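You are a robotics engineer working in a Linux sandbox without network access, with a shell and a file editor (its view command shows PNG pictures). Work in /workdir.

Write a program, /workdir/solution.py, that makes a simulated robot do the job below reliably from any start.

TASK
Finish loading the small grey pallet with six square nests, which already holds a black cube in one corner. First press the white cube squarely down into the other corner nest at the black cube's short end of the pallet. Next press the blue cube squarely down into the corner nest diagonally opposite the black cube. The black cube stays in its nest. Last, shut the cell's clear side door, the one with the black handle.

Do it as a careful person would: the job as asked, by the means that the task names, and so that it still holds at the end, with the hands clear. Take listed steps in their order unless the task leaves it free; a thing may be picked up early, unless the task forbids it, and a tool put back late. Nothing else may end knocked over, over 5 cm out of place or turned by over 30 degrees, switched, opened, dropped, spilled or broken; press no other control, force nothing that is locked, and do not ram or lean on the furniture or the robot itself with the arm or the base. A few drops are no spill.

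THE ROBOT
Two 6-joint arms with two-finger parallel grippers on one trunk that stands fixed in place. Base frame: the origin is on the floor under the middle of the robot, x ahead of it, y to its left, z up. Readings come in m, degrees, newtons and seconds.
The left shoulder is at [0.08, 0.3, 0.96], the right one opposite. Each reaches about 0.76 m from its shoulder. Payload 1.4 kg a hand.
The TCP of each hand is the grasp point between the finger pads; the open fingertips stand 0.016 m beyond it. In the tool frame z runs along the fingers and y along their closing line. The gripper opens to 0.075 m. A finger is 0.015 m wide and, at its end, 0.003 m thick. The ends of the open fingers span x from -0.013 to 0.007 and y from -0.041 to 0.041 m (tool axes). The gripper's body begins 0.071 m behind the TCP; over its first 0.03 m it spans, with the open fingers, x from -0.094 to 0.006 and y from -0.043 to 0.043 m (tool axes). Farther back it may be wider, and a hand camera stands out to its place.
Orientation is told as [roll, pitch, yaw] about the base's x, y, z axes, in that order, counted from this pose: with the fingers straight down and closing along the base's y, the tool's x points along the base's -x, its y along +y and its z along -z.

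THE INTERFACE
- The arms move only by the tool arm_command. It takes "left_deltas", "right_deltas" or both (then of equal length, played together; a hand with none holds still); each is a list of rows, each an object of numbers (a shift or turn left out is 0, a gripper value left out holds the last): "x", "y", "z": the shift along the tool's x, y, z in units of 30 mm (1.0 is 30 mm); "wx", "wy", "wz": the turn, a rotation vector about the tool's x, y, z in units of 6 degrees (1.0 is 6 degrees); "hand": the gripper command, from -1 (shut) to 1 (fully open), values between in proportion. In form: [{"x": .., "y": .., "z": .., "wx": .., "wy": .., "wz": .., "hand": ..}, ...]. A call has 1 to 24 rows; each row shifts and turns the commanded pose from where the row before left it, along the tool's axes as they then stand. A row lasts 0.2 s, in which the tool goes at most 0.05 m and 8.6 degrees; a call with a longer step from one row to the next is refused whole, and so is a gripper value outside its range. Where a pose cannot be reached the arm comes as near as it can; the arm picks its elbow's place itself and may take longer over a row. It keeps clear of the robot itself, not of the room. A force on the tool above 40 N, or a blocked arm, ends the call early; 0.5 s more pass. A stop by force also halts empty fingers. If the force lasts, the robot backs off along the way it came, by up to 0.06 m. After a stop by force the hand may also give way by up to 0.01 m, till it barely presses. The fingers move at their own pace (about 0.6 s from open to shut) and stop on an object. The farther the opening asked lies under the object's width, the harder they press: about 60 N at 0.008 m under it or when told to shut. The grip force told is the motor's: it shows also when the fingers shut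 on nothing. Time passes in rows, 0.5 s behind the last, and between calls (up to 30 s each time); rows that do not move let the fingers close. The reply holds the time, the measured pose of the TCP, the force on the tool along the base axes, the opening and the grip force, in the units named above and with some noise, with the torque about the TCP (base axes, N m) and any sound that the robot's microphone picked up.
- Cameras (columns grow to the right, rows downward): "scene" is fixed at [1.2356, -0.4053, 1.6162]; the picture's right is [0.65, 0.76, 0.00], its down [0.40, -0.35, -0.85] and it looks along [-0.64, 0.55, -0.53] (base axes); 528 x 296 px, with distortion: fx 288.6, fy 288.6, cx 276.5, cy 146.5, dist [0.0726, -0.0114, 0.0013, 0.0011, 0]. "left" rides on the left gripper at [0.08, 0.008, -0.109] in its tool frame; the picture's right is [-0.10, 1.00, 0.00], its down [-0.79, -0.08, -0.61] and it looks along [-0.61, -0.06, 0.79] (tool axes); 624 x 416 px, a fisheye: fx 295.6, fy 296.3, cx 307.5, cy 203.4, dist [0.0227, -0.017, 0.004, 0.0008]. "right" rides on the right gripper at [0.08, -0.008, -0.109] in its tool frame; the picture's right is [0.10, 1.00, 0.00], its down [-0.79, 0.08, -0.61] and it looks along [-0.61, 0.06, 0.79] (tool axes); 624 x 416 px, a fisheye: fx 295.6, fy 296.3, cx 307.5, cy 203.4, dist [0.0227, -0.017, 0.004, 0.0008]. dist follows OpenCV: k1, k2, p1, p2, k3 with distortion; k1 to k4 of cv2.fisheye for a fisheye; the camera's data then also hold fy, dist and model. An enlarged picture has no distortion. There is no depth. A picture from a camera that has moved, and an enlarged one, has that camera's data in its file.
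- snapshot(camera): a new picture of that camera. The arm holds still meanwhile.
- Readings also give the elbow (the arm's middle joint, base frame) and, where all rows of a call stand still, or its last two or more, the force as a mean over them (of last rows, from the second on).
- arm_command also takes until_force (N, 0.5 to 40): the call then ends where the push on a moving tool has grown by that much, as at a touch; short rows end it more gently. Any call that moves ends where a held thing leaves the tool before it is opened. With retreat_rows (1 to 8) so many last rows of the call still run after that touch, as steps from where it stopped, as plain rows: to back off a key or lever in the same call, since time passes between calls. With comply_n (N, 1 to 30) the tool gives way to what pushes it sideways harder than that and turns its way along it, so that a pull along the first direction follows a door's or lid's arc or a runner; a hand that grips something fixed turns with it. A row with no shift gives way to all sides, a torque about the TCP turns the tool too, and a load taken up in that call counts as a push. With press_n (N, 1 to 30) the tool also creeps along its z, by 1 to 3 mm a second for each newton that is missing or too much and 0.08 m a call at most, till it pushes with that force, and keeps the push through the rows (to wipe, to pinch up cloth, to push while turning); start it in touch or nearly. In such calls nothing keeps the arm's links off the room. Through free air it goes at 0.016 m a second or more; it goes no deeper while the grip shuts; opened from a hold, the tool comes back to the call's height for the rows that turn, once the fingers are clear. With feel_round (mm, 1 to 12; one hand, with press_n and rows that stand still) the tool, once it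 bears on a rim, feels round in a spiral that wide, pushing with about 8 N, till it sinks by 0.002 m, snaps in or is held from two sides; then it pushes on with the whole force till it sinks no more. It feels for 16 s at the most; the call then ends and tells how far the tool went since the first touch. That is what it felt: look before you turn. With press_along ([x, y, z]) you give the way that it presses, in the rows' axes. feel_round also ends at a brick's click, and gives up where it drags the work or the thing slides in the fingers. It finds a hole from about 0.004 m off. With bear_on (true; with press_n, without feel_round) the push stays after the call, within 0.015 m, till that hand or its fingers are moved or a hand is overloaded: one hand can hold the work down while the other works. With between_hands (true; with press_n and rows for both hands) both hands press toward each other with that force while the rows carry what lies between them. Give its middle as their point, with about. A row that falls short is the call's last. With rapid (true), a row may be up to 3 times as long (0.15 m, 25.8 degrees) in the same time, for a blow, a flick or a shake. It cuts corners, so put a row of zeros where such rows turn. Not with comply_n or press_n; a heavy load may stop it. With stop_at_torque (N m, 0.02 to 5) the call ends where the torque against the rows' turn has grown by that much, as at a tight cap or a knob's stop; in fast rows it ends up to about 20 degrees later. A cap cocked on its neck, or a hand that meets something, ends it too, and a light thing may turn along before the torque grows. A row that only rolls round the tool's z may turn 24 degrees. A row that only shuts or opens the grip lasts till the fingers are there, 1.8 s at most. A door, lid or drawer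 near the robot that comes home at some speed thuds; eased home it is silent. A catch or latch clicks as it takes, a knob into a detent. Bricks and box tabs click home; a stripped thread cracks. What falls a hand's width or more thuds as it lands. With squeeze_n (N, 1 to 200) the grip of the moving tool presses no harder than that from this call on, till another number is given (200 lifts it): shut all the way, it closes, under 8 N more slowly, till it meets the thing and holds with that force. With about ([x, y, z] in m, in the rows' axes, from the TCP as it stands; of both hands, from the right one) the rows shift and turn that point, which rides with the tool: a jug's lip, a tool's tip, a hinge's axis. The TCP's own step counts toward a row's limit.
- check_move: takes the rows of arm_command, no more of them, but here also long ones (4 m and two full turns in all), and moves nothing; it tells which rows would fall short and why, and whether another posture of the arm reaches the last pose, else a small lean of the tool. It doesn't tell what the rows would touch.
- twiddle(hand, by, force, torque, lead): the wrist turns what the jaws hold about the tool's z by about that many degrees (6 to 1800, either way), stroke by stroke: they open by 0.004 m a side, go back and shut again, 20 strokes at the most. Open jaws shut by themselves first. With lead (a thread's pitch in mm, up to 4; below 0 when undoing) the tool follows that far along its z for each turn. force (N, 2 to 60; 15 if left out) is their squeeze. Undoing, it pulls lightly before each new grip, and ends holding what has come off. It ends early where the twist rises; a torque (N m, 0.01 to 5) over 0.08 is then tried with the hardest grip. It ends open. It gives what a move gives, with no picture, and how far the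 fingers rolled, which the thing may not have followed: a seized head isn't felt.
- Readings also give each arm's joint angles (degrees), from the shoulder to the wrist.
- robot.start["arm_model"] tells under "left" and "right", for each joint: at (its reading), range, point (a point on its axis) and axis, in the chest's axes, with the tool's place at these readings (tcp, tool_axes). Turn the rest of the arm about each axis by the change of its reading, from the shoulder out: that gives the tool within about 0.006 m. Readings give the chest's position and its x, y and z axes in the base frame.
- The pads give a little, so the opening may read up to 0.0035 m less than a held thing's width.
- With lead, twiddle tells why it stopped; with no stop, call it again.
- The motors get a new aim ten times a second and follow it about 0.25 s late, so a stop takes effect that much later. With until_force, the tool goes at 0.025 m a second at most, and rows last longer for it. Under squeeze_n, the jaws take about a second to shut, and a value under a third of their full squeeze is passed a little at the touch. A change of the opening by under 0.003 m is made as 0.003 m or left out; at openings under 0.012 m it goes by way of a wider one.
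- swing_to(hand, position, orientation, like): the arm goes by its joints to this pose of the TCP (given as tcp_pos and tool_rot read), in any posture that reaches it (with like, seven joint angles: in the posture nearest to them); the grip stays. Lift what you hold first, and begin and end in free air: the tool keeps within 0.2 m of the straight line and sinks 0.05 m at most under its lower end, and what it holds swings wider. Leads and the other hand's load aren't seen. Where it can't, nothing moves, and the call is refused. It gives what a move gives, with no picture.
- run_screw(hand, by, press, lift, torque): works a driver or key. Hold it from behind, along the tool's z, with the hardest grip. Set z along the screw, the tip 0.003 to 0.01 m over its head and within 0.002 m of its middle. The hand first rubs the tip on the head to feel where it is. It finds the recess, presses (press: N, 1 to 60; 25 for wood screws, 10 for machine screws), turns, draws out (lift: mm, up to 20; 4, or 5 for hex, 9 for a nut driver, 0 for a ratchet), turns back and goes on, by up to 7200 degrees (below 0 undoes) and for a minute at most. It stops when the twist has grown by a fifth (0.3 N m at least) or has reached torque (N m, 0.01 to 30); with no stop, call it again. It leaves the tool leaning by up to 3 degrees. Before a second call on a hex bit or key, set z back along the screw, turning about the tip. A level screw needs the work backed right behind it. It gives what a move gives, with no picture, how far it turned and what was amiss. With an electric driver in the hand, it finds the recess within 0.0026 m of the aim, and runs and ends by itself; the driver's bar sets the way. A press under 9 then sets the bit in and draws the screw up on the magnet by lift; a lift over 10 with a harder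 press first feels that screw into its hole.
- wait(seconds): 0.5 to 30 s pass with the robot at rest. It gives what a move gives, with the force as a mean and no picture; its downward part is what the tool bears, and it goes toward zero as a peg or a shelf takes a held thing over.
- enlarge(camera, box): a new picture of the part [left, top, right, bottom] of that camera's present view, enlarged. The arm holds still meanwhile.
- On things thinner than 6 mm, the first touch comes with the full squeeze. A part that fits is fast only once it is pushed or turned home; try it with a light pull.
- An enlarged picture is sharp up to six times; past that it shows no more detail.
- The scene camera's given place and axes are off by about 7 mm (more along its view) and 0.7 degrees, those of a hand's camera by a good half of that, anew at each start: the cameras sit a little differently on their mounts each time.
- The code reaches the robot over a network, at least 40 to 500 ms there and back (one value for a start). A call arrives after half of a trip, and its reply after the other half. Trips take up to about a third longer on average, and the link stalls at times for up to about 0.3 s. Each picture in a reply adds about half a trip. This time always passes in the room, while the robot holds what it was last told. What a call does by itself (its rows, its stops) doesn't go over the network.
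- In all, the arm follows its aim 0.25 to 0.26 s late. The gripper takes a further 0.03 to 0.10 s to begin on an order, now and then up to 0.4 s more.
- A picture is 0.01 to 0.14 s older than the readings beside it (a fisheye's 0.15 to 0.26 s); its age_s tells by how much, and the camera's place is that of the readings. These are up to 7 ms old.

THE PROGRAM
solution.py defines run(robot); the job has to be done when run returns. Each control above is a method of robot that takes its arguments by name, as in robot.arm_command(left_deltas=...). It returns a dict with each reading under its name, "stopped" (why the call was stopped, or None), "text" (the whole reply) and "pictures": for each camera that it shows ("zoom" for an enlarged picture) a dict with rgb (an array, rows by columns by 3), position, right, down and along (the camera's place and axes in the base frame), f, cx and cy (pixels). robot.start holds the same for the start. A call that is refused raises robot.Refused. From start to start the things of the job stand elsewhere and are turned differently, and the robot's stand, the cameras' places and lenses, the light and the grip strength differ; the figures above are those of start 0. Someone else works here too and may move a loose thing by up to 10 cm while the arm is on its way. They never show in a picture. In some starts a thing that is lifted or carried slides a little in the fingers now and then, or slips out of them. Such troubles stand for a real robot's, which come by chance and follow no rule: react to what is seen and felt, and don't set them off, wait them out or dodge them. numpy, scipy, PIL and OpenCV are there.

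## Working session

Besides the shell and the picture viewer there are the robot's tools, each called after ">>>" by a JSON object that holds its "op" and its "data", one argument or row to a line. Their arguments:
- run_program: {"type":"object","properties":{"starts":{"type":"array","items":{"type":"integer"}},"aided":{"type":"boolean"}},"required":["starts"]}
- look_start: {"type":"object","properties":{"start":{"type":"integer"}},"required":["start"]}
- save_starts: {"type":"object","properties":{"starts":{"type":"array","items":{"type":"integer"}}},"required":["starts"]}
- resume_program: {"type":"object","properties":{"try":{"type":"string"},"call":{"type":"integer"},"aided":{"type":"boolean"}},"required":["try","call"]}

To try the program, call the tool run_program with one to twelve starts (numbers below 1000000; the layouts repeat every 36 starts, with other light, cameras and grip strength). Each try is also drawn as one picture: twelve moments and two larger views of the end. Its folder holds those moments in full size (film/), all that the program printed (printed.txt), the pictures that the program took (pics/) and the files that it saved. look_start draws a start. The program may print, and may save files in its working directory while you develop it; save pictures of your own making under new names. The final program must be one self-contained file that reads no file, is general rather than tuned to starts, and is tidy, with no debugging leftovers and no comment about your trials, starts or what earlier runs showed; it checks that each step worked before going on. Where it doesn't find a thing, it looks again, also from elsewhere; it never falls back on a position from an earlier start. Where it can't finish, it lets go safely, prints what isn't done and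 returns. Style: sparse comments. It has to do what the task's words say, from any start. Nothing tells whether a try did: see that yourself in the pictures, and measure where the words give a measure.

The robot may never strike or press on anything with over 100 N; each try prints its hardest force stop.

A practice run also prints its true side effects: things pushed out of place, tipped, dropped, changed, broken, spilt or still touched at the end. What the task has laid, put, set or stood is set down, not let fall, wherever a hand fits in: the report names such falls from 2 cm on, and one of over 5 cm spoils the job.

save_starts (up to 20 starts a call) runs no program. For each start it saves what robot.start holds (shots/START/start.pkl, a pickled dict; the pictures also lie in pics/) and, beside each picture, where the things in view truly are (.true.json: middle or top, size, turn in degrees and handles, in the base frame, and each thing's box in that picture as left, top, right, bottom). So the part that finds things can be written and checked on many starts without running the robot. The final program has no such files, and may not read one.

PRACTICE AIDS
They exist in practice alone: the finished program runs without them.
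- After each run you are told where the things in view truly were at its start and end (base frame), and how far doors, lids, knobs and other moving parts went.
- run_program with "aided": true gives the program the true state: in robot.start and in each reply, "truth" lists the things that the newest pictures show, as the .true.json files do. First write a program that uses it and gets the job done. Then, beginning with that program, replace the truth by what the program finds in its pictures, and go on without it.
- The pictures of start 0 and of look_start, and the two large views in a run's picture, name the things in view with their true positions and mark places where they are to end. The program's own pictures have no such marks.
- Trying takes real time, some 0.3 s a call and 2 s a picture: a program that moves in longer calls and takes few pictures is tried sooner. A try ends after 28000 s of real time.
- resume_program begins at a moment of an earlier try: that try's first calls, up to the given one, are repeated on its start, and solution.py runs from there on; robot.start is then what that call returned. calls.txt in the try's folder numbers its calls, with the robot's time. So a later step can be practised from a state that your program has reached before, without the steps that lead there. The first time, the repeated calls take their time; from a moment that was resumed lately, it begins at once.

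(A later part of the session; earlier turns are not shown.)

```bash
cd /workdir && cat src/a_geometry.py src/b_vision.py
```

```text
"""Load the white and the blue cube into the pallet, then shut the guard door.

The things are found by fitting their edges to the pictures. Each picture of the pallet also tells
where the hand truly is, so all fine moves are made relative to what the hand's camera sees.
"""
import collections
import functools
import itertools

import cv2
import numpy as np
from scipy.ndimage import gaussian_filter1d
from scipy.spatial.transform import Rotation

EX, EY, EZ = np.eye(3)
TABLE = 0.88
CUBE, BEVEL, BORE = 0.025, 0.001, 0.0035
PALLET = np.array([0.130, 0.088, 0.012])
NEST, NEST_PITCH, NEST_FLOOR = 0.0274, 0.042, 0.005
OPEN = 0.075


def unit(v):
    v = np.asarray(v, float)
    return v / (np.linalg.norm(v, axis=-1, keepdims=True) + 1e-12)


def turn(rotvec):
    return Rotation.from_rotvec(rotvec).as_matrix()


def rot(axis, degrees):
    (x, y, z), angle = axis, np.radians(degrees)
    K = np.array([[0, -z, y], [z, 0, -x], [-y, x, 0]])
    return np.eye(3) + np.sin(angle) * K + (1 - np.cos(angle)) * K @ K


def rotvec(R):
    return Rotation.from_matrix(R).as_rotvec()


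def wrap(angle, period=360):
    return (angle + period / 2) % period - period / 2


def heading(v):
    return np.degrees(np.arctan2(v[1], v[0]))


class Pose:
    def __init__(self, p=(0, 0, 0), R=None):
        self.p = np.array(p, float)
        self.R = np.eye(3) if R is None else R

    def __matmul__(self, other):
        return Pose(self(other.p), self.R @ other.R)

    def __call__(self, points):
        return np.asarray(points) @ self.R.T + self.p

    def inverse(self):
        return Pose(-self.R.T @ self.p, self.R.T)

    def shifted(self, by):
        return Pose(self.p + by, self.R)

    def turned(self, R, about):
        return Pose(about + R @ (self.p - about), R @ self.R)

    def apart(self, other):
        """Distance in m and angle in degrees."""
        return np.linalg.norm(self.p - other.p), np.degrees(np.linalg.norm(rotvec(self.R.T @ other.R)))

    @property
    def yaw(self):
        return heading(self.R[:, 0])


def flat(p, yaw):
    return Pose(p, rot(EZ, yaw))


def hand_axes(azimuth, lean, roll=0):
    """Fingers leaning away from the vertical toward the azimuth, closing level."""
    return rot(EZ, azimuth) @ rot(EY, -lean) @ np.diag([-1.0, 1.0, -1.0]) @ rot(EZ, roll)


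class Box:
    def __init__(self, frame, low, high):
        low, high = np.array(low, float), np.array(high, float)
        self.to_local = (frame @ Pose((low + high) / 2)).inverse()
        self.half = (high - low) / 2

    def distance(self, points):
        d = np.abs(self.to_local(points)) - self.half
        return np.linalg.norm(np.maximum(d, 0), axis=-1) + np.minimum(d.max(axis=-1), 0)

    def hides(self, eye, points, grow=0.0):
        start = self.to_local(eye)
        way = self.to_local(points) - start + 1e-12
        a, b = (-self.half - grow - start) / way, (self.half + grow - start) / way
        enter, leave = np.minimum(a, b).max(axis=-1), np.maximum(a, b).min(axis=-1)
        return (enter < leave) & (enter < 1) & (leave > 0)


# ---------------------------------------------------------------- pictures and edge fitting

def camera_pose(picture):
    axes = np.array([picture['right'], picture['down'], picture['along']], float).T
    return Pose(picture['position'], Rotation.from_matrix(axes).as_matrix())


class View:
    """A picture and the pose of its camera."""

    def __init__(self, picture):
        self.data, self.pose = picture, camera_pose(picture)
        self.rgb = picture['rgb'].astype(np.float32)
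        self.grey = self.rgb.mean(axis=2)
        self.level = float(np.percentile(self.grey, 80)) + 1
        self.grey /= self.level
        self.white = np.median((self.rgb / (self.grey[..., None] + 1e-3))[self.grey > 0.6][::7], axis=0)
        grain = self.grey - cv2.GaussianBlur(self.grey, (0, 0), 1.5)
        self.faint = 0.003 + 0.6 * float(np.median(np.abs(grain)))
        self.hidden = np.zeros(self.grey.shape, np.uint8)
        self.fields = {}

    def project(self, points):
        c = self.data
        x, y, z = np.moveaxis((np.asarray(points) - self.pose.p) @ self.pose.R, -1, 0)
        k = c.get('dist')
        if c.get('model') == 'fisheye':
            r = np.hypot(x, y) + 1e-12
            t = np.arctan2(r, z)
            t2 = t * t
            s = t * (1 + t2 * (k[0] + t2 * (k[1] + t2 * (k[2] + t2 * k[3])))) / r
            a, b = x * s, y * s
        else:
            z = np.maximum(z, 1e-4)
            a, b = x / z, y / z
            if k is not None:
                r2 = np.minimum(a * a + b * b, 2.5)
                s = 1 + r2 * (k[0] + r2 * (k[1] + r2 * k[4]))
                a, b = (a * s + 2 * k[2] * a * b + k[3] * (r2 + 2 * a * a),
                        b * s + 2 * k[3] * a * b + k[2] * (r2 + 2 * b * b))
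        return np.stack([c['f'] * a + c['cx'], c.get('fy', c['f']) * b + c['cy']], axis=-1)

    def jacobian(self, points):
        uv = self.project(points)
        return np.stack([(self.project(points + 1e-5 * e) - uv) / 1e-5 for e in np.eye(3)], axis=-1)

    def scale(self, point):
        """Pixels per metre at this point."""
        return np.linalg.svd(self.jacobian(np.asarray(point)))[1].mean()

    def shows(self, uv, border=3):
        h, w = self.grey.shape
        inside = (uv[..., 0] > border) & (uv[..., 0] < w - 1 - border)
        inside &= (uv[..., 1] > border) & (uv[..., 1] < h - 1 - border)
        return inside & (nearest(self.hidden, uv) == 0)

    def field(self, blur):
        if blur not in self.fields:
            self.fields[blur] = edge_field(self.grey, self.faint, blur)
        return self.fields[blur]

    def colour(self, points):
        uv = self.project(points)
        uv = uv[self.shows(uv, 1)]
        return np.median(nearest(self.rgb, uv), axis=0) if len(uv) else None


def nearest(image, uv):
    h, w = image.shape[:2]
    return image[np.clip(uv[..., 1] + 0.5, 0, h - 1).astype(int), np.clip(uv[..., 0] + 0.5, 0, w - 1).astype(int)]


def sample(image, uv):
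    grid = np.clip(uv, -1e4, 1e4).reshape(len(uv), -1, 2).astype(np.float32)
    values = cv2.remap(image, grid, None, cv2.INTER_LINEAR, borderMode=cv2.BORDER_REPLICATE)
    return values.reshape(uv.shape[:-1] + image.shape[2:])


def edge_field(grey, faint, blur):
    """Edge directions, with sign (channels 0, 1) and without (2, 3), all but freed of contrast."""
    smooth = cv2.GaussianBlur(grey, (0, 0), max(0.8, 0.7 * blur))
    gx, gy = cv2.Sobel(smooth, cv2.CV_32F, 1, 0) / 8, cv2.Sobel(smooth, cv2.CV_32F, 0, 1) / 8
    size = np.hypot(gx, gy) + 1e-9
    c, s = gx / size, gy / size
    sharp = size - cv2.morphologyEx(size, cv2.MORPH_OPEN, np.ones((2 * int(2.5 + blur) + 1,) * 2, np.uint8))
    weight = sharp ** 2 / (sharp ** 2 + (2.2 * faint / max(1.0, 0.7 * blur)) ** 2)
    field = np.dstack([c, s, c * c - s * s, 2 * c * s]) * weight[..., None]
    return cv2.GaussianBlur(field.astype(np.float32), (0, 0), 0.7 * blur)


class Edges:
    """Points on edges, their directions and, where it is known, the way to the brighter side."""

    def __init__(self):
        self.point, self.along, self.bright = np.zeros((3, 0, 3))

    def add(self, point, along, bright=(0, 0, 0)):
        self.point = np.vstack([self.point, point])
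        self.along = np.vstack([self.along, np.broadcast_to(along, point.shape)])
        self.bright = np.vstack([self.bright, np.broadcast_to(bright, point.shape)])

    def line(self, a, b, count, bright=(0, 0, 0)):
        a, b = np.asarray(a, float), np.asarray(b, float)
        self.add(a + (np.arange(count)[:, None] + 0.5) / count * (b - a), unit(b - a), bright)

    def placed(self, pose, keep=slice(None)):
        out = Edges()
        out.add(pose(self.point[keep]), self.along[keep] @ pose.R.T, self.bright[keep] @ pose.R.T)
        return out

    def in_picture(self, view):
        """Pixels, normals (toward the brighter side) and whether that side is known."""
        J = view.jacobian(self.point)
        tangent = unit(np.einsum('nij,nj->ni', J, self.along))
        normal = tangent[:, ::-1] * [1, -1]
        side = np.einsum('ni,nij,nj->n', normal, J, self.bright)
        return view.project(self.point), normal * np.where(side < 0, -1, 1)[:, None], side != 0


def unhidden(view, points, others, border=3):
    keep = view.shows(view.project(points), border)
    for other in others:
        for box in other.screens():
            keep &= ~box.hides(view.pose.p, points, other.halo)
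    return keep


def seen_edges(view, thing, others=()):
    edges = thing.edges(thing.pose.inverse()(view.pose.p)).placed(thing.pose)
    return edges.placed(Pose(), unhidden(view, edges.point, [t for t in others if t is not thing]))


def agreement(view, uv, normal, signed, blur):
    """How well edges at uv[..., point, :] match the picture, from -1 to 1."""
    f = nearest(view.field(blur), uv)
    c, s = normal[..., 0], normal[..., 1]
    match = np.where(signed, f[..., 0] * c + f[..., 1] * s, f[..., 2] * (c * c - s * s) + f[..., 3] * 2 * c * s)
    return (match * view.shows(uv, 1)).mean(axis=-1)


def find_edges(view, uv, normal, signed, reach, length):
    """Offset along each normal of the likeliest edge, and its strength."""
    steps = np.arange(-np.ceil(reach) - 4, np.ceil(reach) + 4.1, 0.5)
    tangent = normal[:, ::-1] * [1, -1]
    grid = (uv[:, None, None] + steps[:, None, None] * normal[:, None, None]
            + np.linspace(-length, length, 7)[:, None] * tangent[:, None, None])
    slope = 2 * gaussian_filter1d(sample(view.grey, grid).mean(axis=2), 2.0, axis=1, order=1)
    slope = np.where(signed[:, None], slope, np.abs(slope))
    peak = (slope >= np.roll(slope, 1, 1)) & (slope > np.roll(slope, -1, 1)) & (np.abs(steps) <= reach)
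    peak &= slope - np.maximum(np.minimum(np.roll(slope, 7, 1), np.roll(slope, -7, 1)), 0) > view.faint
    merit = np.where(peak, np.sqrt(np.abs(slope)) * np.exp(-(steps / reach) ** 2), 0)
    rows, i = np.arange(len(uv)), np.clip(merit.argmax(axis=1), 1, len(steps) - 2)
    before, top, after = slope[rows, i - 1], slope[rows, i], slope[rows, i + 1]
    fine = 0.25 * (before - after) / np.minimum(before - 2 * top + after, -1e-9)
    return steps[i] + np.clip(fine, -0.25, 0.25), np.where(merit.max(axis=1) > 0, top, 0)


class Freedom:
    """Lets the pose of a thing or a view shift (m) and turn (degrees) by about so much in a fit."""

    def __init__(self, owner, shift, spin, about=None, axes=None):
        self.owner, self.start = owner, owner.pose
        self.sigma = np.concatenate([np.broadcast_to(shift, 3), np.radians(np.broadcast_to(spin, 3))])
        self.about = owner.pose.p if about is None else about
        self.axes = np.eye(3) if axes is None else axes
        self.x = np.zeros(6)

    def step(self, dx):
        self.x += dx
        d = self.x * self.sigma
        self.owner.pose = self.start.turned(turn(self.axes @ d[3:]), self.about).shifted(self.axes @ d[:3])

    def effect(self, points, pull):
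        centre = self.about + self.axes @ (self.x * self.sigma)[:3]
        return np.hstack([pull @ self.axes, np.cross(points - centre, pull) @ self.axes]) * self.sigma


def solve(view, things, freedoms, local, target, normal, weight, noise):
    """Moves the free poses so that the things' edge points fall on their targets."""
    index = np.concatenate([np.full(len(p), i) for i, p in enumerate(local)])
    for _ in range(4):
        points = np.vstack([t.pose(p) for t, p in zip(things, local)])
        miss = np.einsum('ni,ni->n', target - view.project(points), normal)
        pull = np.einsum('ni,nij->nj', normal, view.jacobian(points))
        A = np.hstack([f.effect(points, pull) * (-1 if f.owner is view else (index == things.index(f.owner))[:, None])
                       for f in freedoms])
        w = weight / (1 + (miss / noise) ** 2) ** 2 / (2 * noise) ** 2
        x = np.concatenate([f.x for f in freedoms])
        dx = np.linalg.solve(A.T @ (A * w[:, None]) + np.eye(len(x)), A.T @ (w * miss) - x)
        for i, f in enumerate(freedoms):
            f.step(dx[6 * i:6 * i + 6])


def fit(view, things, freedoms, reach, others=()):
    """Fits the free poses to the picture; returns for each thing the share of its edges that were found."""
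    others = list(things) + list(others)
    scale = view.scale(things[0].pose.p)
    length, close = np.clip(0.0012 * scale, 1.5, 6), np.clip(0.0003 * scale, 0.8, 2.0)
    reaches = np.geomspace(max(reach, 2 * close), 2 * close, 4)
    for reach in list(reaches) + [None]:
        edges = [seen_edges(view, t, others) for t in things]
        if sum(len(e.point) for e in edges) < 12:
            return [0.0] * len(things)
        uv, normal, signed = (np.concatenate(a) for a in zip(*(e.in_picture(view) for e in edges)))
        offset, strength = find_edges(view, uv, normal, signed, reach or 2 * close, length)
        if reach:
            local = [t.pose.inverse()(e.point) for t, e in zip(things, edges)]
            solve(view, things, freedoms, local, uv + offset[:, None] * normal, normal,
                  strength / (strength + 3 * view.faint), 0.45 * reach)
    found = np.split((strength > 0) & (np.abs(offset) < close), np.cumsum([len(e.point) for e in edges])[:-1])
    return [f.sum() / max(len(f), t.enough) for f, t in zip(found, things)]


def snap_to(view, things, freedom, span, blur, spins=(0,), scales=(1,), others=()):
    """Slides the things' outline over the picture and moves the free pose to the best match."""
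    edges = [seen_edges(view, t, list(things) + list(others)) for t in things]
    if sum(len(e.point) for e in edges) < 12:
        return 0.0
    uv, normal, signed = (np.concatenate(a) for a in zip(*(e.in_picture(view) for e in edges)))
    steps = np.arange(-(span // blur), span // blur + 1) * blur
    shifts = np.stack(np.meshgrid(steps, steps), axis=-1).reshape(-1, 1, 2)
    middle, some, best = uv.mean(axis=0), slice(None, None, 1 + len(uv) // 120), (-2, uv, normal)
    for spin, scale in itertools.product(spins, scales):
        R = rot(EZ, spin)[:2, :2]
        outline, turned = middle + scale * (uv - middle) @ R.T, normal @ R.T
        score = agreement(view, outline[some] + shifts, turned[some], signed[some], blur)
        if score.max() > best[0]:
            best = score.max(), outline + shifts[score.argmax()], turned
    local = [t.pose.inverse()(e.point) for t, e in zip(things, edges)]
    for noise in (200, 4):
        solve(view, things, [freedom], local, best[1], best[2], np.full(len(uv), noise ** 2 / 3), noise)
    return best[0]


def search_plane(view, outline, middle, radius, yaws, grain, count):
    """The best poses for a level outline within the radius round a point; the outline has its own height."""
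    steps = np.arange(-radius, radius + grain / 2, grain)
    x, y = np.meshgrid(middle[0] + steps, middle[1] + steps)
    level = np.dstack([x, y, np.full(x.shape, middle[2] + outline.point[0, 2])])
    uv, pixels = view.project(level), grain * view.scale(middle)
    smooth = cv2.GaussianBlur(view.grey, (0, 0), np.clip(0.4 * pixels, 0.3, 3))
    field = edge_field(sample(smooth, uv), view.faint * min(1.0, pixels), 1.3) * view.shows(uv)[..., None]
    half = int(np.linalg.norm(outline.point[:, :2], axis=1).max() / grain) + 1
    signed, scores = np.any(outline.bright != 0, axis=1), []
    for yaw in yaws:
        edges = outline.placed(flat((0, 0, 0), yaw))
        c, s = np.where(signed[:, None], edges.bright, np.cross(EZ, edges.along)).T[:2]
        column, row = np.round(edges.point[:, :2] / grain).astype(int).T + half
        score = np.zeros(x.shape, np.float32)
        for k, weight in enumerate([c * signed, s * signed, (c * c - s * s) * ~signed, 2 * c * s * ~signed]):
            if weight.any():
                kernel = np.zeros((2 * half + 1,) * 2, np.float32)
                np.add.at(kernel, (row, column), weight / len(weight))
                score += cv2.filter2D(field[..., k].astype(np.float32), -1, kernel, borderType=cv2.BORDER_CONSTANT)
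        scores.append(score)
    best, which, poses = np.max(scores, axis=0), np.argmax(scores, axis=0), []
    for _ in range(count):
        at = np.unravel_index(best.argmax(), best.shape)
        poses.append(flat((x[at], y[at], middle[2]), yaws[which[at]]))
        best[np.hypot(x - x[at], y - y[at]) < 0.012] = -1
    return poses
```

```bash
cd /workdir && cat src/c_things.py src/d_arm.py
```

```text
# ---------------------------------------------------------------- the things

CUBE_SKIN = np.array([p for p in itertools.product((-0.5, 0, 0.5), repeat=3) if any(p)]) * CUBE
CUBE_FOOT = np.array(list(itertools.product((-0.5, 0.5), (-0.5, 0.5), [-0.5]))) * CUBE


class Cube:
    enough, halo = 30, 0.001

    def __init__(self, name, pose=None):
        self.name, self.pose = name, pose

    def boxes(self):
        return [Box(self.pose, [-CUBE / 2] * 3, [CUBE / 2] * 3)]

    screens = boxes

    def top(self):
        out = Edges()
        for n in (EX, -EX, EY, -EY):
            middle, way = (n + EZ) * CUBE / 2, np.cross(EZ, n) * 0.011
            out.line(middle - way, middle + way, 7, -n * (self.name == 'white'))
        self.add_bore(out, EZ)
        return out

    @staticmethod
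    def add_bore(edges, n):
        angle, a = np.linspace(0, 2 * np.pi, 10, endpoint=False)[:, None], np.roll(n, 1)
        radial = np.cos(angle) * a + np.sin(angle) * np.cross(n, a)
        edges.add(n * CUBE / 2 + BORE * radial, np.cross(n, radial), radial)

    def has_colour(self, view, others):
        """Whether the faces turned to the camera look like this cube's."""
        eye, spots = self.pose.inverse()(view.pose.p), []
        for n in (s * e for e in np.eye(3) for s in (1, -1) if unit(eye - s * e * CUBE / 2) @ e * s > 0.2):
            a = np.roll(n, 1)
            spots += [n * CUBE / 2 + i * a + j * np.cross(n, a) for i in (-0.007, 0.007) for j in (-0.007, 0.007)]
        spots = self.pose(np.array(spots))
        colour = view.colour(spots[unhidden(view, spots, [t for t in others if t is not self])])
        if colour is None:
            return False
        red, green, blue = colour / view.white
        note('    colour', self.name, np.round([red, green, blue], 2))  #dev
        if blue > 1.6 * red + 0.02 and blue > 1.15 * green:
            return self.name == 'blue'
        return {'white': green > 0.4, 'black': green < 0.52, 'blue': False}[self.name]

    def edges(self, eye):
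        out, dark = Edges(), self.name != 'white'
        faces = [s * e for e in np.eye(3) for s in (1, -1)]
        facing = [unit(eye - n * CUBE / 2) @ n for n in faces]
        for (n, fn), (m, fm) in itertools.combinations(zip(faces, facing), 2):
            if n @ m != 0 or max(fn, fm) < 0.05:
                continue
            way, middle = np.cross(n, m), (n + m) * (CUBE / 2 - BEVEL)
            across = np.cross(way, unit(eye - middle))
            outward = unit(n + m) if min(fn, fm) > 0 else unit(across) * np.sign(across @ (n + m))
            if min(fn, fm) <= 0 or abs(self.pose.R[2] @ (n - m)) > 0.6:
                middle = middle + BEVEL * outward
                out.line(middle - 0.0105 * way, middle + 0.0105 * way, int(8.5 * np.linalg.norm(across)),
                         outward * (dark and min(fn, fm) <= 0))
        for n, fn in zip(faces, facing):
            if fn > 0.3:
                self.add_bore(out, n)
        return out


class Pallet:
    enough, halo = 80, -0.0005
    nests = [np.array([a * NEST_PITCH, b * NEST_PITCH, 0]) for a in (-1, 0, 1) for b in (-0.5, 0.5)]

    def __init__(self, pose=None):
        self.pose = pose

    def boxes(self):
        return [Box(self.pose, PALLET * [-0.5, -0.5, 0], PALLET * [0.5, 0.5, 1])]

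    screens = boxes

    @classmethod
    def rims(cls, count):
        out = Edges()
        for nest, n in itertools.product(cls.nests, (EX, -EX, EY, -EY)):
            middle, way = nest + n * NEST / 2 + PALLET * EZ, np.cross(EZ, n) * 0.011
            out.line(middle - way, middle + way, count, n)
        return out

    def edges(self, eye):
        out = self.rims(5)
        for n in (EX, -EX, EY, -EY):
            way = np.cross(EZ, n) * (PALLET / 2 - 0.006)
            foot, count = n * PALLET / 2, int(np.linalg.norm(way) / 0.0035)
            facing = unit(eye - foot) @ n
            if abs(facing - 0.06) > 0.06:
                out.line(foot + PALLET * EZ - way, foot + PALLET * EZ + way, count, -n * (facing > 0))
            if facing > 0.12:
                out.line(foot - way, foot + way, count // 2, n)
        return out

    def seat(self, corner):
        """The pose of a cube that is home in a corner nest, given by its two signs."""
        return self.pose @ Pose([corner[0] * NEST_PITCH, corner[1] * NEST_PITCH / 2, NEST_FLOOR + CUBE / 2])


class Cell:
    """The bench and its guard, from the foot of the door post: x along the front, y into the cell."""
    enough, halo = 50, 0.002
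    LEFT, FRONT, SEAM, POST = -0.0247, -0.271, 0.0278, (-0.015, 0.015, 0.030)

    def __init__(self, pose=None):
        self.pose = pose

    def screens(self):
        return [Box(self.pose, (self.POST[0], 0, 0), (*self.POST[1:], 0.9))]

    def boxes(self):
        return self.screens() + [Box(self.pose, (self.LEFT, self.FRONT, -0.8), (1, 0.8, 0)),
                                 Box(self.pose, (0.07, 0.055, 0), (1, 0.8, 0.35)),
                                 Box(self.pose, (-0.02, -0.04, 0.26), (0.05, 0.03, 0.38))]

    @classmethod
    def outline(cls):
        out = Edges()
        out.line((cls.LEFT, -0.24, 0), (cls.LEFT, -0.02, 0), 40)
        out.line((0.03, cls.SEAM, 0), (0.30, cls.SEAM, 0), 40)
        out.line((0.0, cls.FRONT, 0), (0.25, cls.FRONT, 0), 16)
        return out

    def edges(self, eye):
        out = self.outline()
        corners = np.array([(x, y, 0) for x in self.POST[:2] for y in (0, self.POST[2])])
        bearing = wrap(np.array([heading(c - eye) for c in corners]) - heading(-eye))
        for corner in corners[[bearing.argmin(), bearing.argmax()]]:
            out.line(corner + 0.01 * EZ, corner + 0.22 * EZ, 25)
        return out


class Door:
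    """The side door, from its hinge: it lies along -y and shuts toward +x."""
    enough, halo = 25, 0.002
    HINGE, WIDTH, BAR, BAR_RADIUS = (0, 0.770, 0), 0.735, np.array([-0.043, -0.692, 0.32]), 0.0065

    def __init__(self, cell, angle):
        self.cell, self.pose = cell, cell.pose @ flat(self.HINGE, -angle)

    @property
    def angle(self):
        return wrap(self.cell.pose.yaw - self.pose.yaw)

    def screens(self):
        return [Box(self.pose, (-0.007, -self.WIDTH, -0.03), (0.007, 0.02 - self.WIDTH, 0.8))]

    def boxes(self):
        return [Box(self.pose, (-0.007, -self.WIDTH, -0.03), (0.007, 0, 0.8)),
                Box(self.pose, self.BAR - [0.008, 0.008, 0.075], self.BAR + [0.04, 0.008, 0.075])]

    def edges(self, eye):
        out = Edges()
        bars = [(self.BAR - 0.052 * EZ, self.BAR + 0.052 * EZ, 18)]
        bars += [(self.BAR + [0.014, 0, z], self.BAR + [0.032, 0, z], 4) for z in (-0.065, 0.065)]
        for (a, b, count), side in itertools.product(bars, (1, -1)):
            outward = side * unit(np.cross(b - a, eye - a))
            out.line(a + self.BAR_RADIUS * outward, b + self.BAR_RADIUS * outward, count, outward)
        return out


class Fingers:
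    """The outline that the fingers show to the hand's camera."""
    enough, halo = 50, 0
    inner = np.array([(-0.0100, 0.014), (-0.0173, 0.006), (-0.0266, -0.008), (-0.0439, -0.034)])
    outer = np.array([(0.0023, 0.014), (0.0067, -0.0115), (0.0114, -0.022), (0.0217, -0.047)])
    face, tip = 0.0065, 0.0158
    # along the finger, its far edge, its thickness
    sections = np.array([(0.0165, -0.009, 0.0028), (0.006, -0.0178, 0.004), (-0.0115, -0.0295, 0.007),
                         (-0.025, -0.0385, 0.013), (-0.04, -0.049, 0.0195), (-0.054, -0.07, 0.025),
                         (-0.066, -0.095, 0.025)])

    def __init__(self, pose, width):
        self.pose, self.width = pose, width

    def screens(self):
        return []

    def edges(self, eye):
        out, half = Edges(), self.width / 2
        for side in (1, -1):
            inner = [(x, side * half, z) for x, z in self.inner]
            outer = [(self.face, side * (half + t), z) for t, z in self.outer]
            for line, bright in ((inner, -side * EY), (outer, side * EY)):
                for a, b in zip(line, line[1:]):
                    out.line(a, b, int(np.linalg.norm(np.subtract(a, b)) / 0.003), bright)
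            out.line([self.face, side * (half + 0.0007), self.tip], [self.face, side * (half + 0.0023), self.tip], 2, EZ)
        return out

    def mask(self, view):
        """Marks the fingers and the gripper's body as hidden."""
        parts = [[(x, side * (self.width / 2 + y), z) for z, back, t in pair for x in (back, 0.007) for y in (0, t)]
                 for pair in zip(self.sections, self.sections[1:]) for side in (1, -1)]
        parts += [list(itertools.product((-0.094, 0.007), (y, y + 0.02), (-0.060, -0.105)))
                  for y in np.arange(-0.05, 0.04, 0.02)]
        for part in parts:
            uv = np.clip(view.project(self.pose(np.array(part))), -9000, 9000)
            cv2.fillConvexPoly(view.hidden, cv2.convexHull(np.round(uv).astype(np.int32)), 1)
        grow = 2 * int(1.5 + 0.0004 * view.scale(self.pose.p)) + 1
        view.hidden = cv2.dilate(view.hidden, np.ones((grow, grow), np.uint8))


# ---------------------------------------------------------------- the arms

class Trouble(Exception):
    """A step did not work."""


class Arm:
    """One arm. Its true pose is the read one with an error on each joint and a shift, learnt from pictures."""
    UPPER, FORE, WRIST, BEND = 0.264, np.hypot(0.245, 0.06), 0.074, np.degrees(np.arctan2(0.06, 0.245))
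    TCP = np.array([0.0441, 0, 0.1663])
    LOW, HIGH = np.array([[-100, -80, 19, -85, -80, -112], [100, 110, 165, 85, 80, 112]])
    SAG, PLAY = np.array([[0, 0, -0.15, 0, 0, 0], [0.2, 0.85, 0.4, 0.25, 0.35, 0.25]])
    SWING = np.array([0.7, 0, 0, 0, 0.7, 0.7])
    PITCH = np.array([False, True, True, True, False, False])
    STIFFNESS = np.array([1.8, 1.8, 1.8, 0.5, 0.2, 0.2])

    def __init__(self, robot, side):
        self.robot, self.side = robot, side
        self.take_reading(robot.start)
        self.base = np.array(robot.start['chest position']) + [0.06, 0.3 if side == 'left' else -0.3, 0]
        self.rest = Pose(self.base + [0.23, 0.05 * np.sign(self.base[1]), 0.07], hand_axes(0, 25))
        self.aim, self.trim, self.load = self.read, np.zeros(6), None
        self.error, self.learnt_at, self.aim_lost, self.clicked = np.zeros(9), None, False, False
        self.doubt = np.diag([0.6, 1.5, 2, 4, 2, 2.5, 0.01, 0.01, 0.01]) ** 2
        self.eye = self.mount = self.read.inverse() @ camera_pose(robot.start['pictures'][side])

    def take_reading(self, reply):
        R = Rotation.from_euler('xyz', reply[self.side + '_tool_rot'], degrees=True).as_matrix()
        self.read = Pose(reply[self.side + '_tcp_pos'], R @ hand_axes(0, 0))
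        self.width, self.posture = reply[self.side + '_gripper_width'], reply[self.side + '_joint angles']
        self.force = np.array(reply[self.side + '_wrist_force'])  #dev

    @property
    def q(self):
        return self.angles(self.read)

    @property
    def pose(self):
        return self.true(self.q)

    def links(self, q):
        """Shoulder, elbow and the two wrist joints."""
        pitch = np.radians([90, q[1], q[1] + q[2] - self.BEND, q[1] + q[2] + q[3]])
        ways = np.stack([np.sin(pitch), np.zeros(4), np.cos(pitch)], axis=1) @ rot(EZ, q[0]).T
        return self.base + np.cumsum(ways * np.array([0.02, self.UPPER, self.FORE, self.WRIST])[:, None], axis=0)

    def tool(self, q):
        R = rot(EZ, q[0]) @ rot(EY, q[1] + q[2] + q[3]) @ rot(EX, -q[4]) @ rot(EZ, q[5])
        return Pose(self.links(q)[3] + R @ self.TCP, R)

    def angles(self, tool):
        """The inverse of tool; where the arm is too short, the elbow is straight."""
        wrist = tool.p - tool.R @ self.TCP - self.base
        out = unit(wrist * [1, 1, 0])
        side, z = np.array([-out[1], out[0], 0]), tool.R[:, 2]
        ahead = unit(z - side * (z @ side))
        a, b = (wrist - self.WRIST * ahead) @ out - 0.02, wrist[2] - self.WRIST * ahead[2]
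        cosine = (a * a + b * b - self.UPPER ** 2 - self.FORE ** 2) / (2 * self.UPPER * self.FORE)
        elbow = np.arccos(min(1.0, max(-1.0, cosine)))
        shoulder = np.arctan2(a, b) - np.arctan2(self.FORE * np.sin(elbow), self.UPPER + self.FORE * np.cos(elbow))
        elbow += np.radians(self.BEND)
        x = ahead[2] * out - (ahead @ out) * EZ
        return wrap(np.degrees([np.arctan2(out[1], out[0]), shoulder, elbow,
                                np.arctan2(ahead @ out, ahead[2]) - shoulder - elbow,
                                np.arcsin(z @ side), np.arctan2(-x @ tool.R[:, 1], x @ tool.R[:, 0])]))

    def true(self, q):
        return self.tool(q + self.error[:6]).shifted(self.error[6:])

    def joints(self, pose):
        """The readings at a true pose, or None if it is out of reach."""
        true = self.angles(pose.shifted(-self.error[6:]))
        q = true - self.error[:6]
        return q if np.all((q > self.LOW) & (q < self.HIGH)) and true[2] > self.LOW[2] else None

    def needs(self, pose):
        q = self.joints(pose)
        if q is None:
            raise Trouble('a place is out of reach')
        return q

    def spare_reach(self, q):
        return (self.UPPER + self.FORE) * (1 - np.cos(np.radians(q[2] + self.error[2] - self.BEND) / 2))

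    def raised(self, pose, rise, back=0.0):
        """The pose lifted and drawn in toward the shoulder, by more than asked where reach demands it."""
        inward = unit((self.base - pose.p) * [1, 1, 0])
        for more in np.arange(0, 0.15, 0.002):
            lifted = pose.shifted(rise * EZ + (back + more) * inward)
            if self.joints(lifted) is not None:
                return lifted
        return pose.shifted(rise * EZ)

    def levers(self, q):
        """How the TCP shifts and turns for a degree of each joint."""
        now, nudged = self.true(q), [self.true(q + 0.01 * e) for e in np.eye(6)]
        return np.array([np.concatenate([t.p - now.p, rotvec(t.R @ now.R.T)]) for t in nudged]).T / 0.01

    def forecast(self):
        """How the error acts on the pose, and how uncertain it has become since it was last seen."""
        way = 0.3 if self.learnt_at is None else np.linalg.norm(self.read.p - self.learnt_at)
        drift = np.array([0.05 + 0.6 * way] * 6 + [0.001 + 0.008 * way] * 3)
        return np.hstack([self.levers(self.q), np.eye(6, 3)]), self.doubt + np.diag(drift ** 2)

    def spread(self):
        """The likely error of the pose in m and degrees."""
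        H, doubt = self.forecast()
        sigma = np.sqrt(np.diag(H @ doubt @ H.T))
        return min(sigma[:3].max() + 0.001, 0.012), min(np.degrees(sigma[3:].max()) + 0.3, 4)

    def learn(self, true):
        H, doubt = self.forecast()
        gain = doubt @ H.T @ np.linalg.inv(H @ doubt @ H.T + 1e-9 * np.eye(6))
        for _ in range(4):
            self.error = self.error + gain @ np.concatenate([true.p - self.pose.p, rotvec(true.R @ self.pose.R.T)])
        self.doubt, self.learnt_at = doubt - gain @ H @ doubt, self.read.p

    def send(self, aims, opening=None):
        rows = []
        for aim in aims:
            step = self.aim.inverse() @ aim
            values = np.concatenate([step.p / 0.03, np.degrees(rotvec(step.R)) / 6])
            rows.append(dict(zip(('x', 'y', 'z', 'wx', 'wy', 'wz'), map(float, values))))
            self.aim = aim
        if opening is not None:
            rows[0]['hand'] = float(np.clip(2 * opening / OPEN - 1, -1, 1))
        for i in range(0, len(rows), 24):
            reply = self.robot.arm_command(**{self.side + '_deltas': rows[i:i + 24]})
            self.take_reading(reply)
            LOG.append((self.side, self.angles(self.aim), self.q, reply, i + 24 >= len(rows)))  #dev
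            self.clicked |= 'click' in reply['text']
            if reply['stopped']:
                self.aim, self.aim_lost = self.read, True
                raise Trouble('the %s arm was stopped: %s' % (self.side, reply['stopped']))

    def regain_aim(self):
        """After a stop the commanded pose is known only roughly; this sets it anew."""
        if self.aim_lost:
            self.aim = self.read
            angles = Rotation.from_matrix(self.aim.R @ hand_axes(0, 0).T).as_euler('xyz', degrees=True)
            self.take_reading(self.robot.swing_to(hand=self.side, position=self.aim.p.tolist(),
                                                  orientation=angles.tolist(), like=list(self.posture)))
            self.aim_lost = False

    def drive(self, stops, pace, opening=None):
        """Moves the aim through these joint angles, by at most pace metres a row, pausing at each."""
        aims, start = [], self.angles(self.aim)
        for q in np.maximum(stops, np.where(np.arange(6) == 2, self.BEND + 2, -180)):
            distance, angle = self.tool(start).apart(self.tool(q))
            count = int(max(distance / pace, max(angle, *np.abs(q - start) / 2) / min(5, 300 * pace))) + 1
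            aims += aims[-1:] + [self.tool(start + (q - start) * (i + 1) / count) for i in range(count)]
            start = q
        self.send(aims + aims[-1:] * 2, opening)

    def go(self, poses, pace=0.02, opening=None):
        """Goes through the poses, aiming past each by what the joints' friction swallows."""
        stops, last = [], self.q
        for q in map(self.needs, poses):
            stops.append(q + self.SAG + np.clip(q - last, -self.PLAY, self.PLAY))
            last = q
        self.drive(stops, pace, opening)

    def land(self, pose, gain=0.5):
        """Comes down on the pose from the same side each time, so that the joints' play repeats."""
        q, top = self.needs(pose), self.needs(self.raised(pose, 0.011))
        lead = self.PLAY * np.where(self.PITCH, np.sign(q - top), 1)
        above, beside = top + self.SAG + self.trim + lead, top + self.SAG + self.trim - lead
        up = np.where(self.PITCH, beside, self.angles(self.aim))
        self.drive([up, beside - self.SWING, np.where(self.PITCH, beside, above), above + q - top], 0.008)
        self.trim = np.clip(self.trim + gain * (q - self.q), -0.9, 0.9)

    def sink(self, depth):
        """Goes on down from a landing without reversing a joint."""
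        step = self.needs(self.pose.shifted(-depth * EZ)) - self.q
        self.drive([self.angles(self.aim) + step * self.PITCH], 0.003)

    def bear(self, force):
        """Loads the joints where they stand, so that the fingers push on what they touch with this force."""
        lead = np.degrees(force @ self.levers(self.q)[:3]) / self.STIFFNESS
        self.drive([self.q + self.SAG + lead + np.clip(lead, -0.6 * self.PLAY, 0.6 * self.PLAY)], 0.006)

    def grip(self, opening):
        self.send([self.aim], opening)

    def open_to(self, opening):
        if abs(self.width - opening) > 0.003:
            self.grip(opening)

    def holds(self):
        return 0.019 < self.width < 0.037

    def check_load(self):
        if not self.holds():
            raise Trouble('the %s cube is not in the fingers' % self.load.cube.name)

    def view_of(self, picture):
        view = View(picture)
        view.pose = self.pose @ self.eye
        Fingers(self.pose, self.width).mask(view)
        return view

    def picture(self):
        picture = self.robot.snapshot(camera=self.side)['pictures'][self.side]
        self.read = camera_pose(picture) @ self.mount.inverse()
        return picture

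    def close_up(self, view, point, radius):
        return self.view_of(enlarge(self.robot, self.side, view, point, radius))

    def calibrate(self, picture):
        """Finds where the camera truly sits on the hand, from the fingers' outline."""
        view, fingers = View(picture), Fingers(Pose(), self.width)
        view.pose = self.mount
        freedom = Freedom(view, 0.004, 0.35)
        snap_to(view, [fingers], freedom, 36, 2, (-2, 0, 2), np.arange(0.88, 1.13, 0.04))
        share = fit(view, [fingers], [freedom], 7)[0]
        note('calibrate', self.side, share, mm(view.pose.p - self.mount.p))  #dev
        if share > 0.7:
            self.eye = view.pose
        return share > 0.7


def enlarge(robot, camera, view, point, radius):
    size = np.array(view.grey.shape[::-1])
    half = np.clip(radius * view.scale(point), size[1] / 10, size[1] / 2 - 1)
    middle = np.clip(view.project(point), half, size - 1 - half)
    box = [int(a) for a in (*(middle - half), *(middle + half))]
    return robot.enlarge(camera=camera, box=box)['pictures']['zoom']
```

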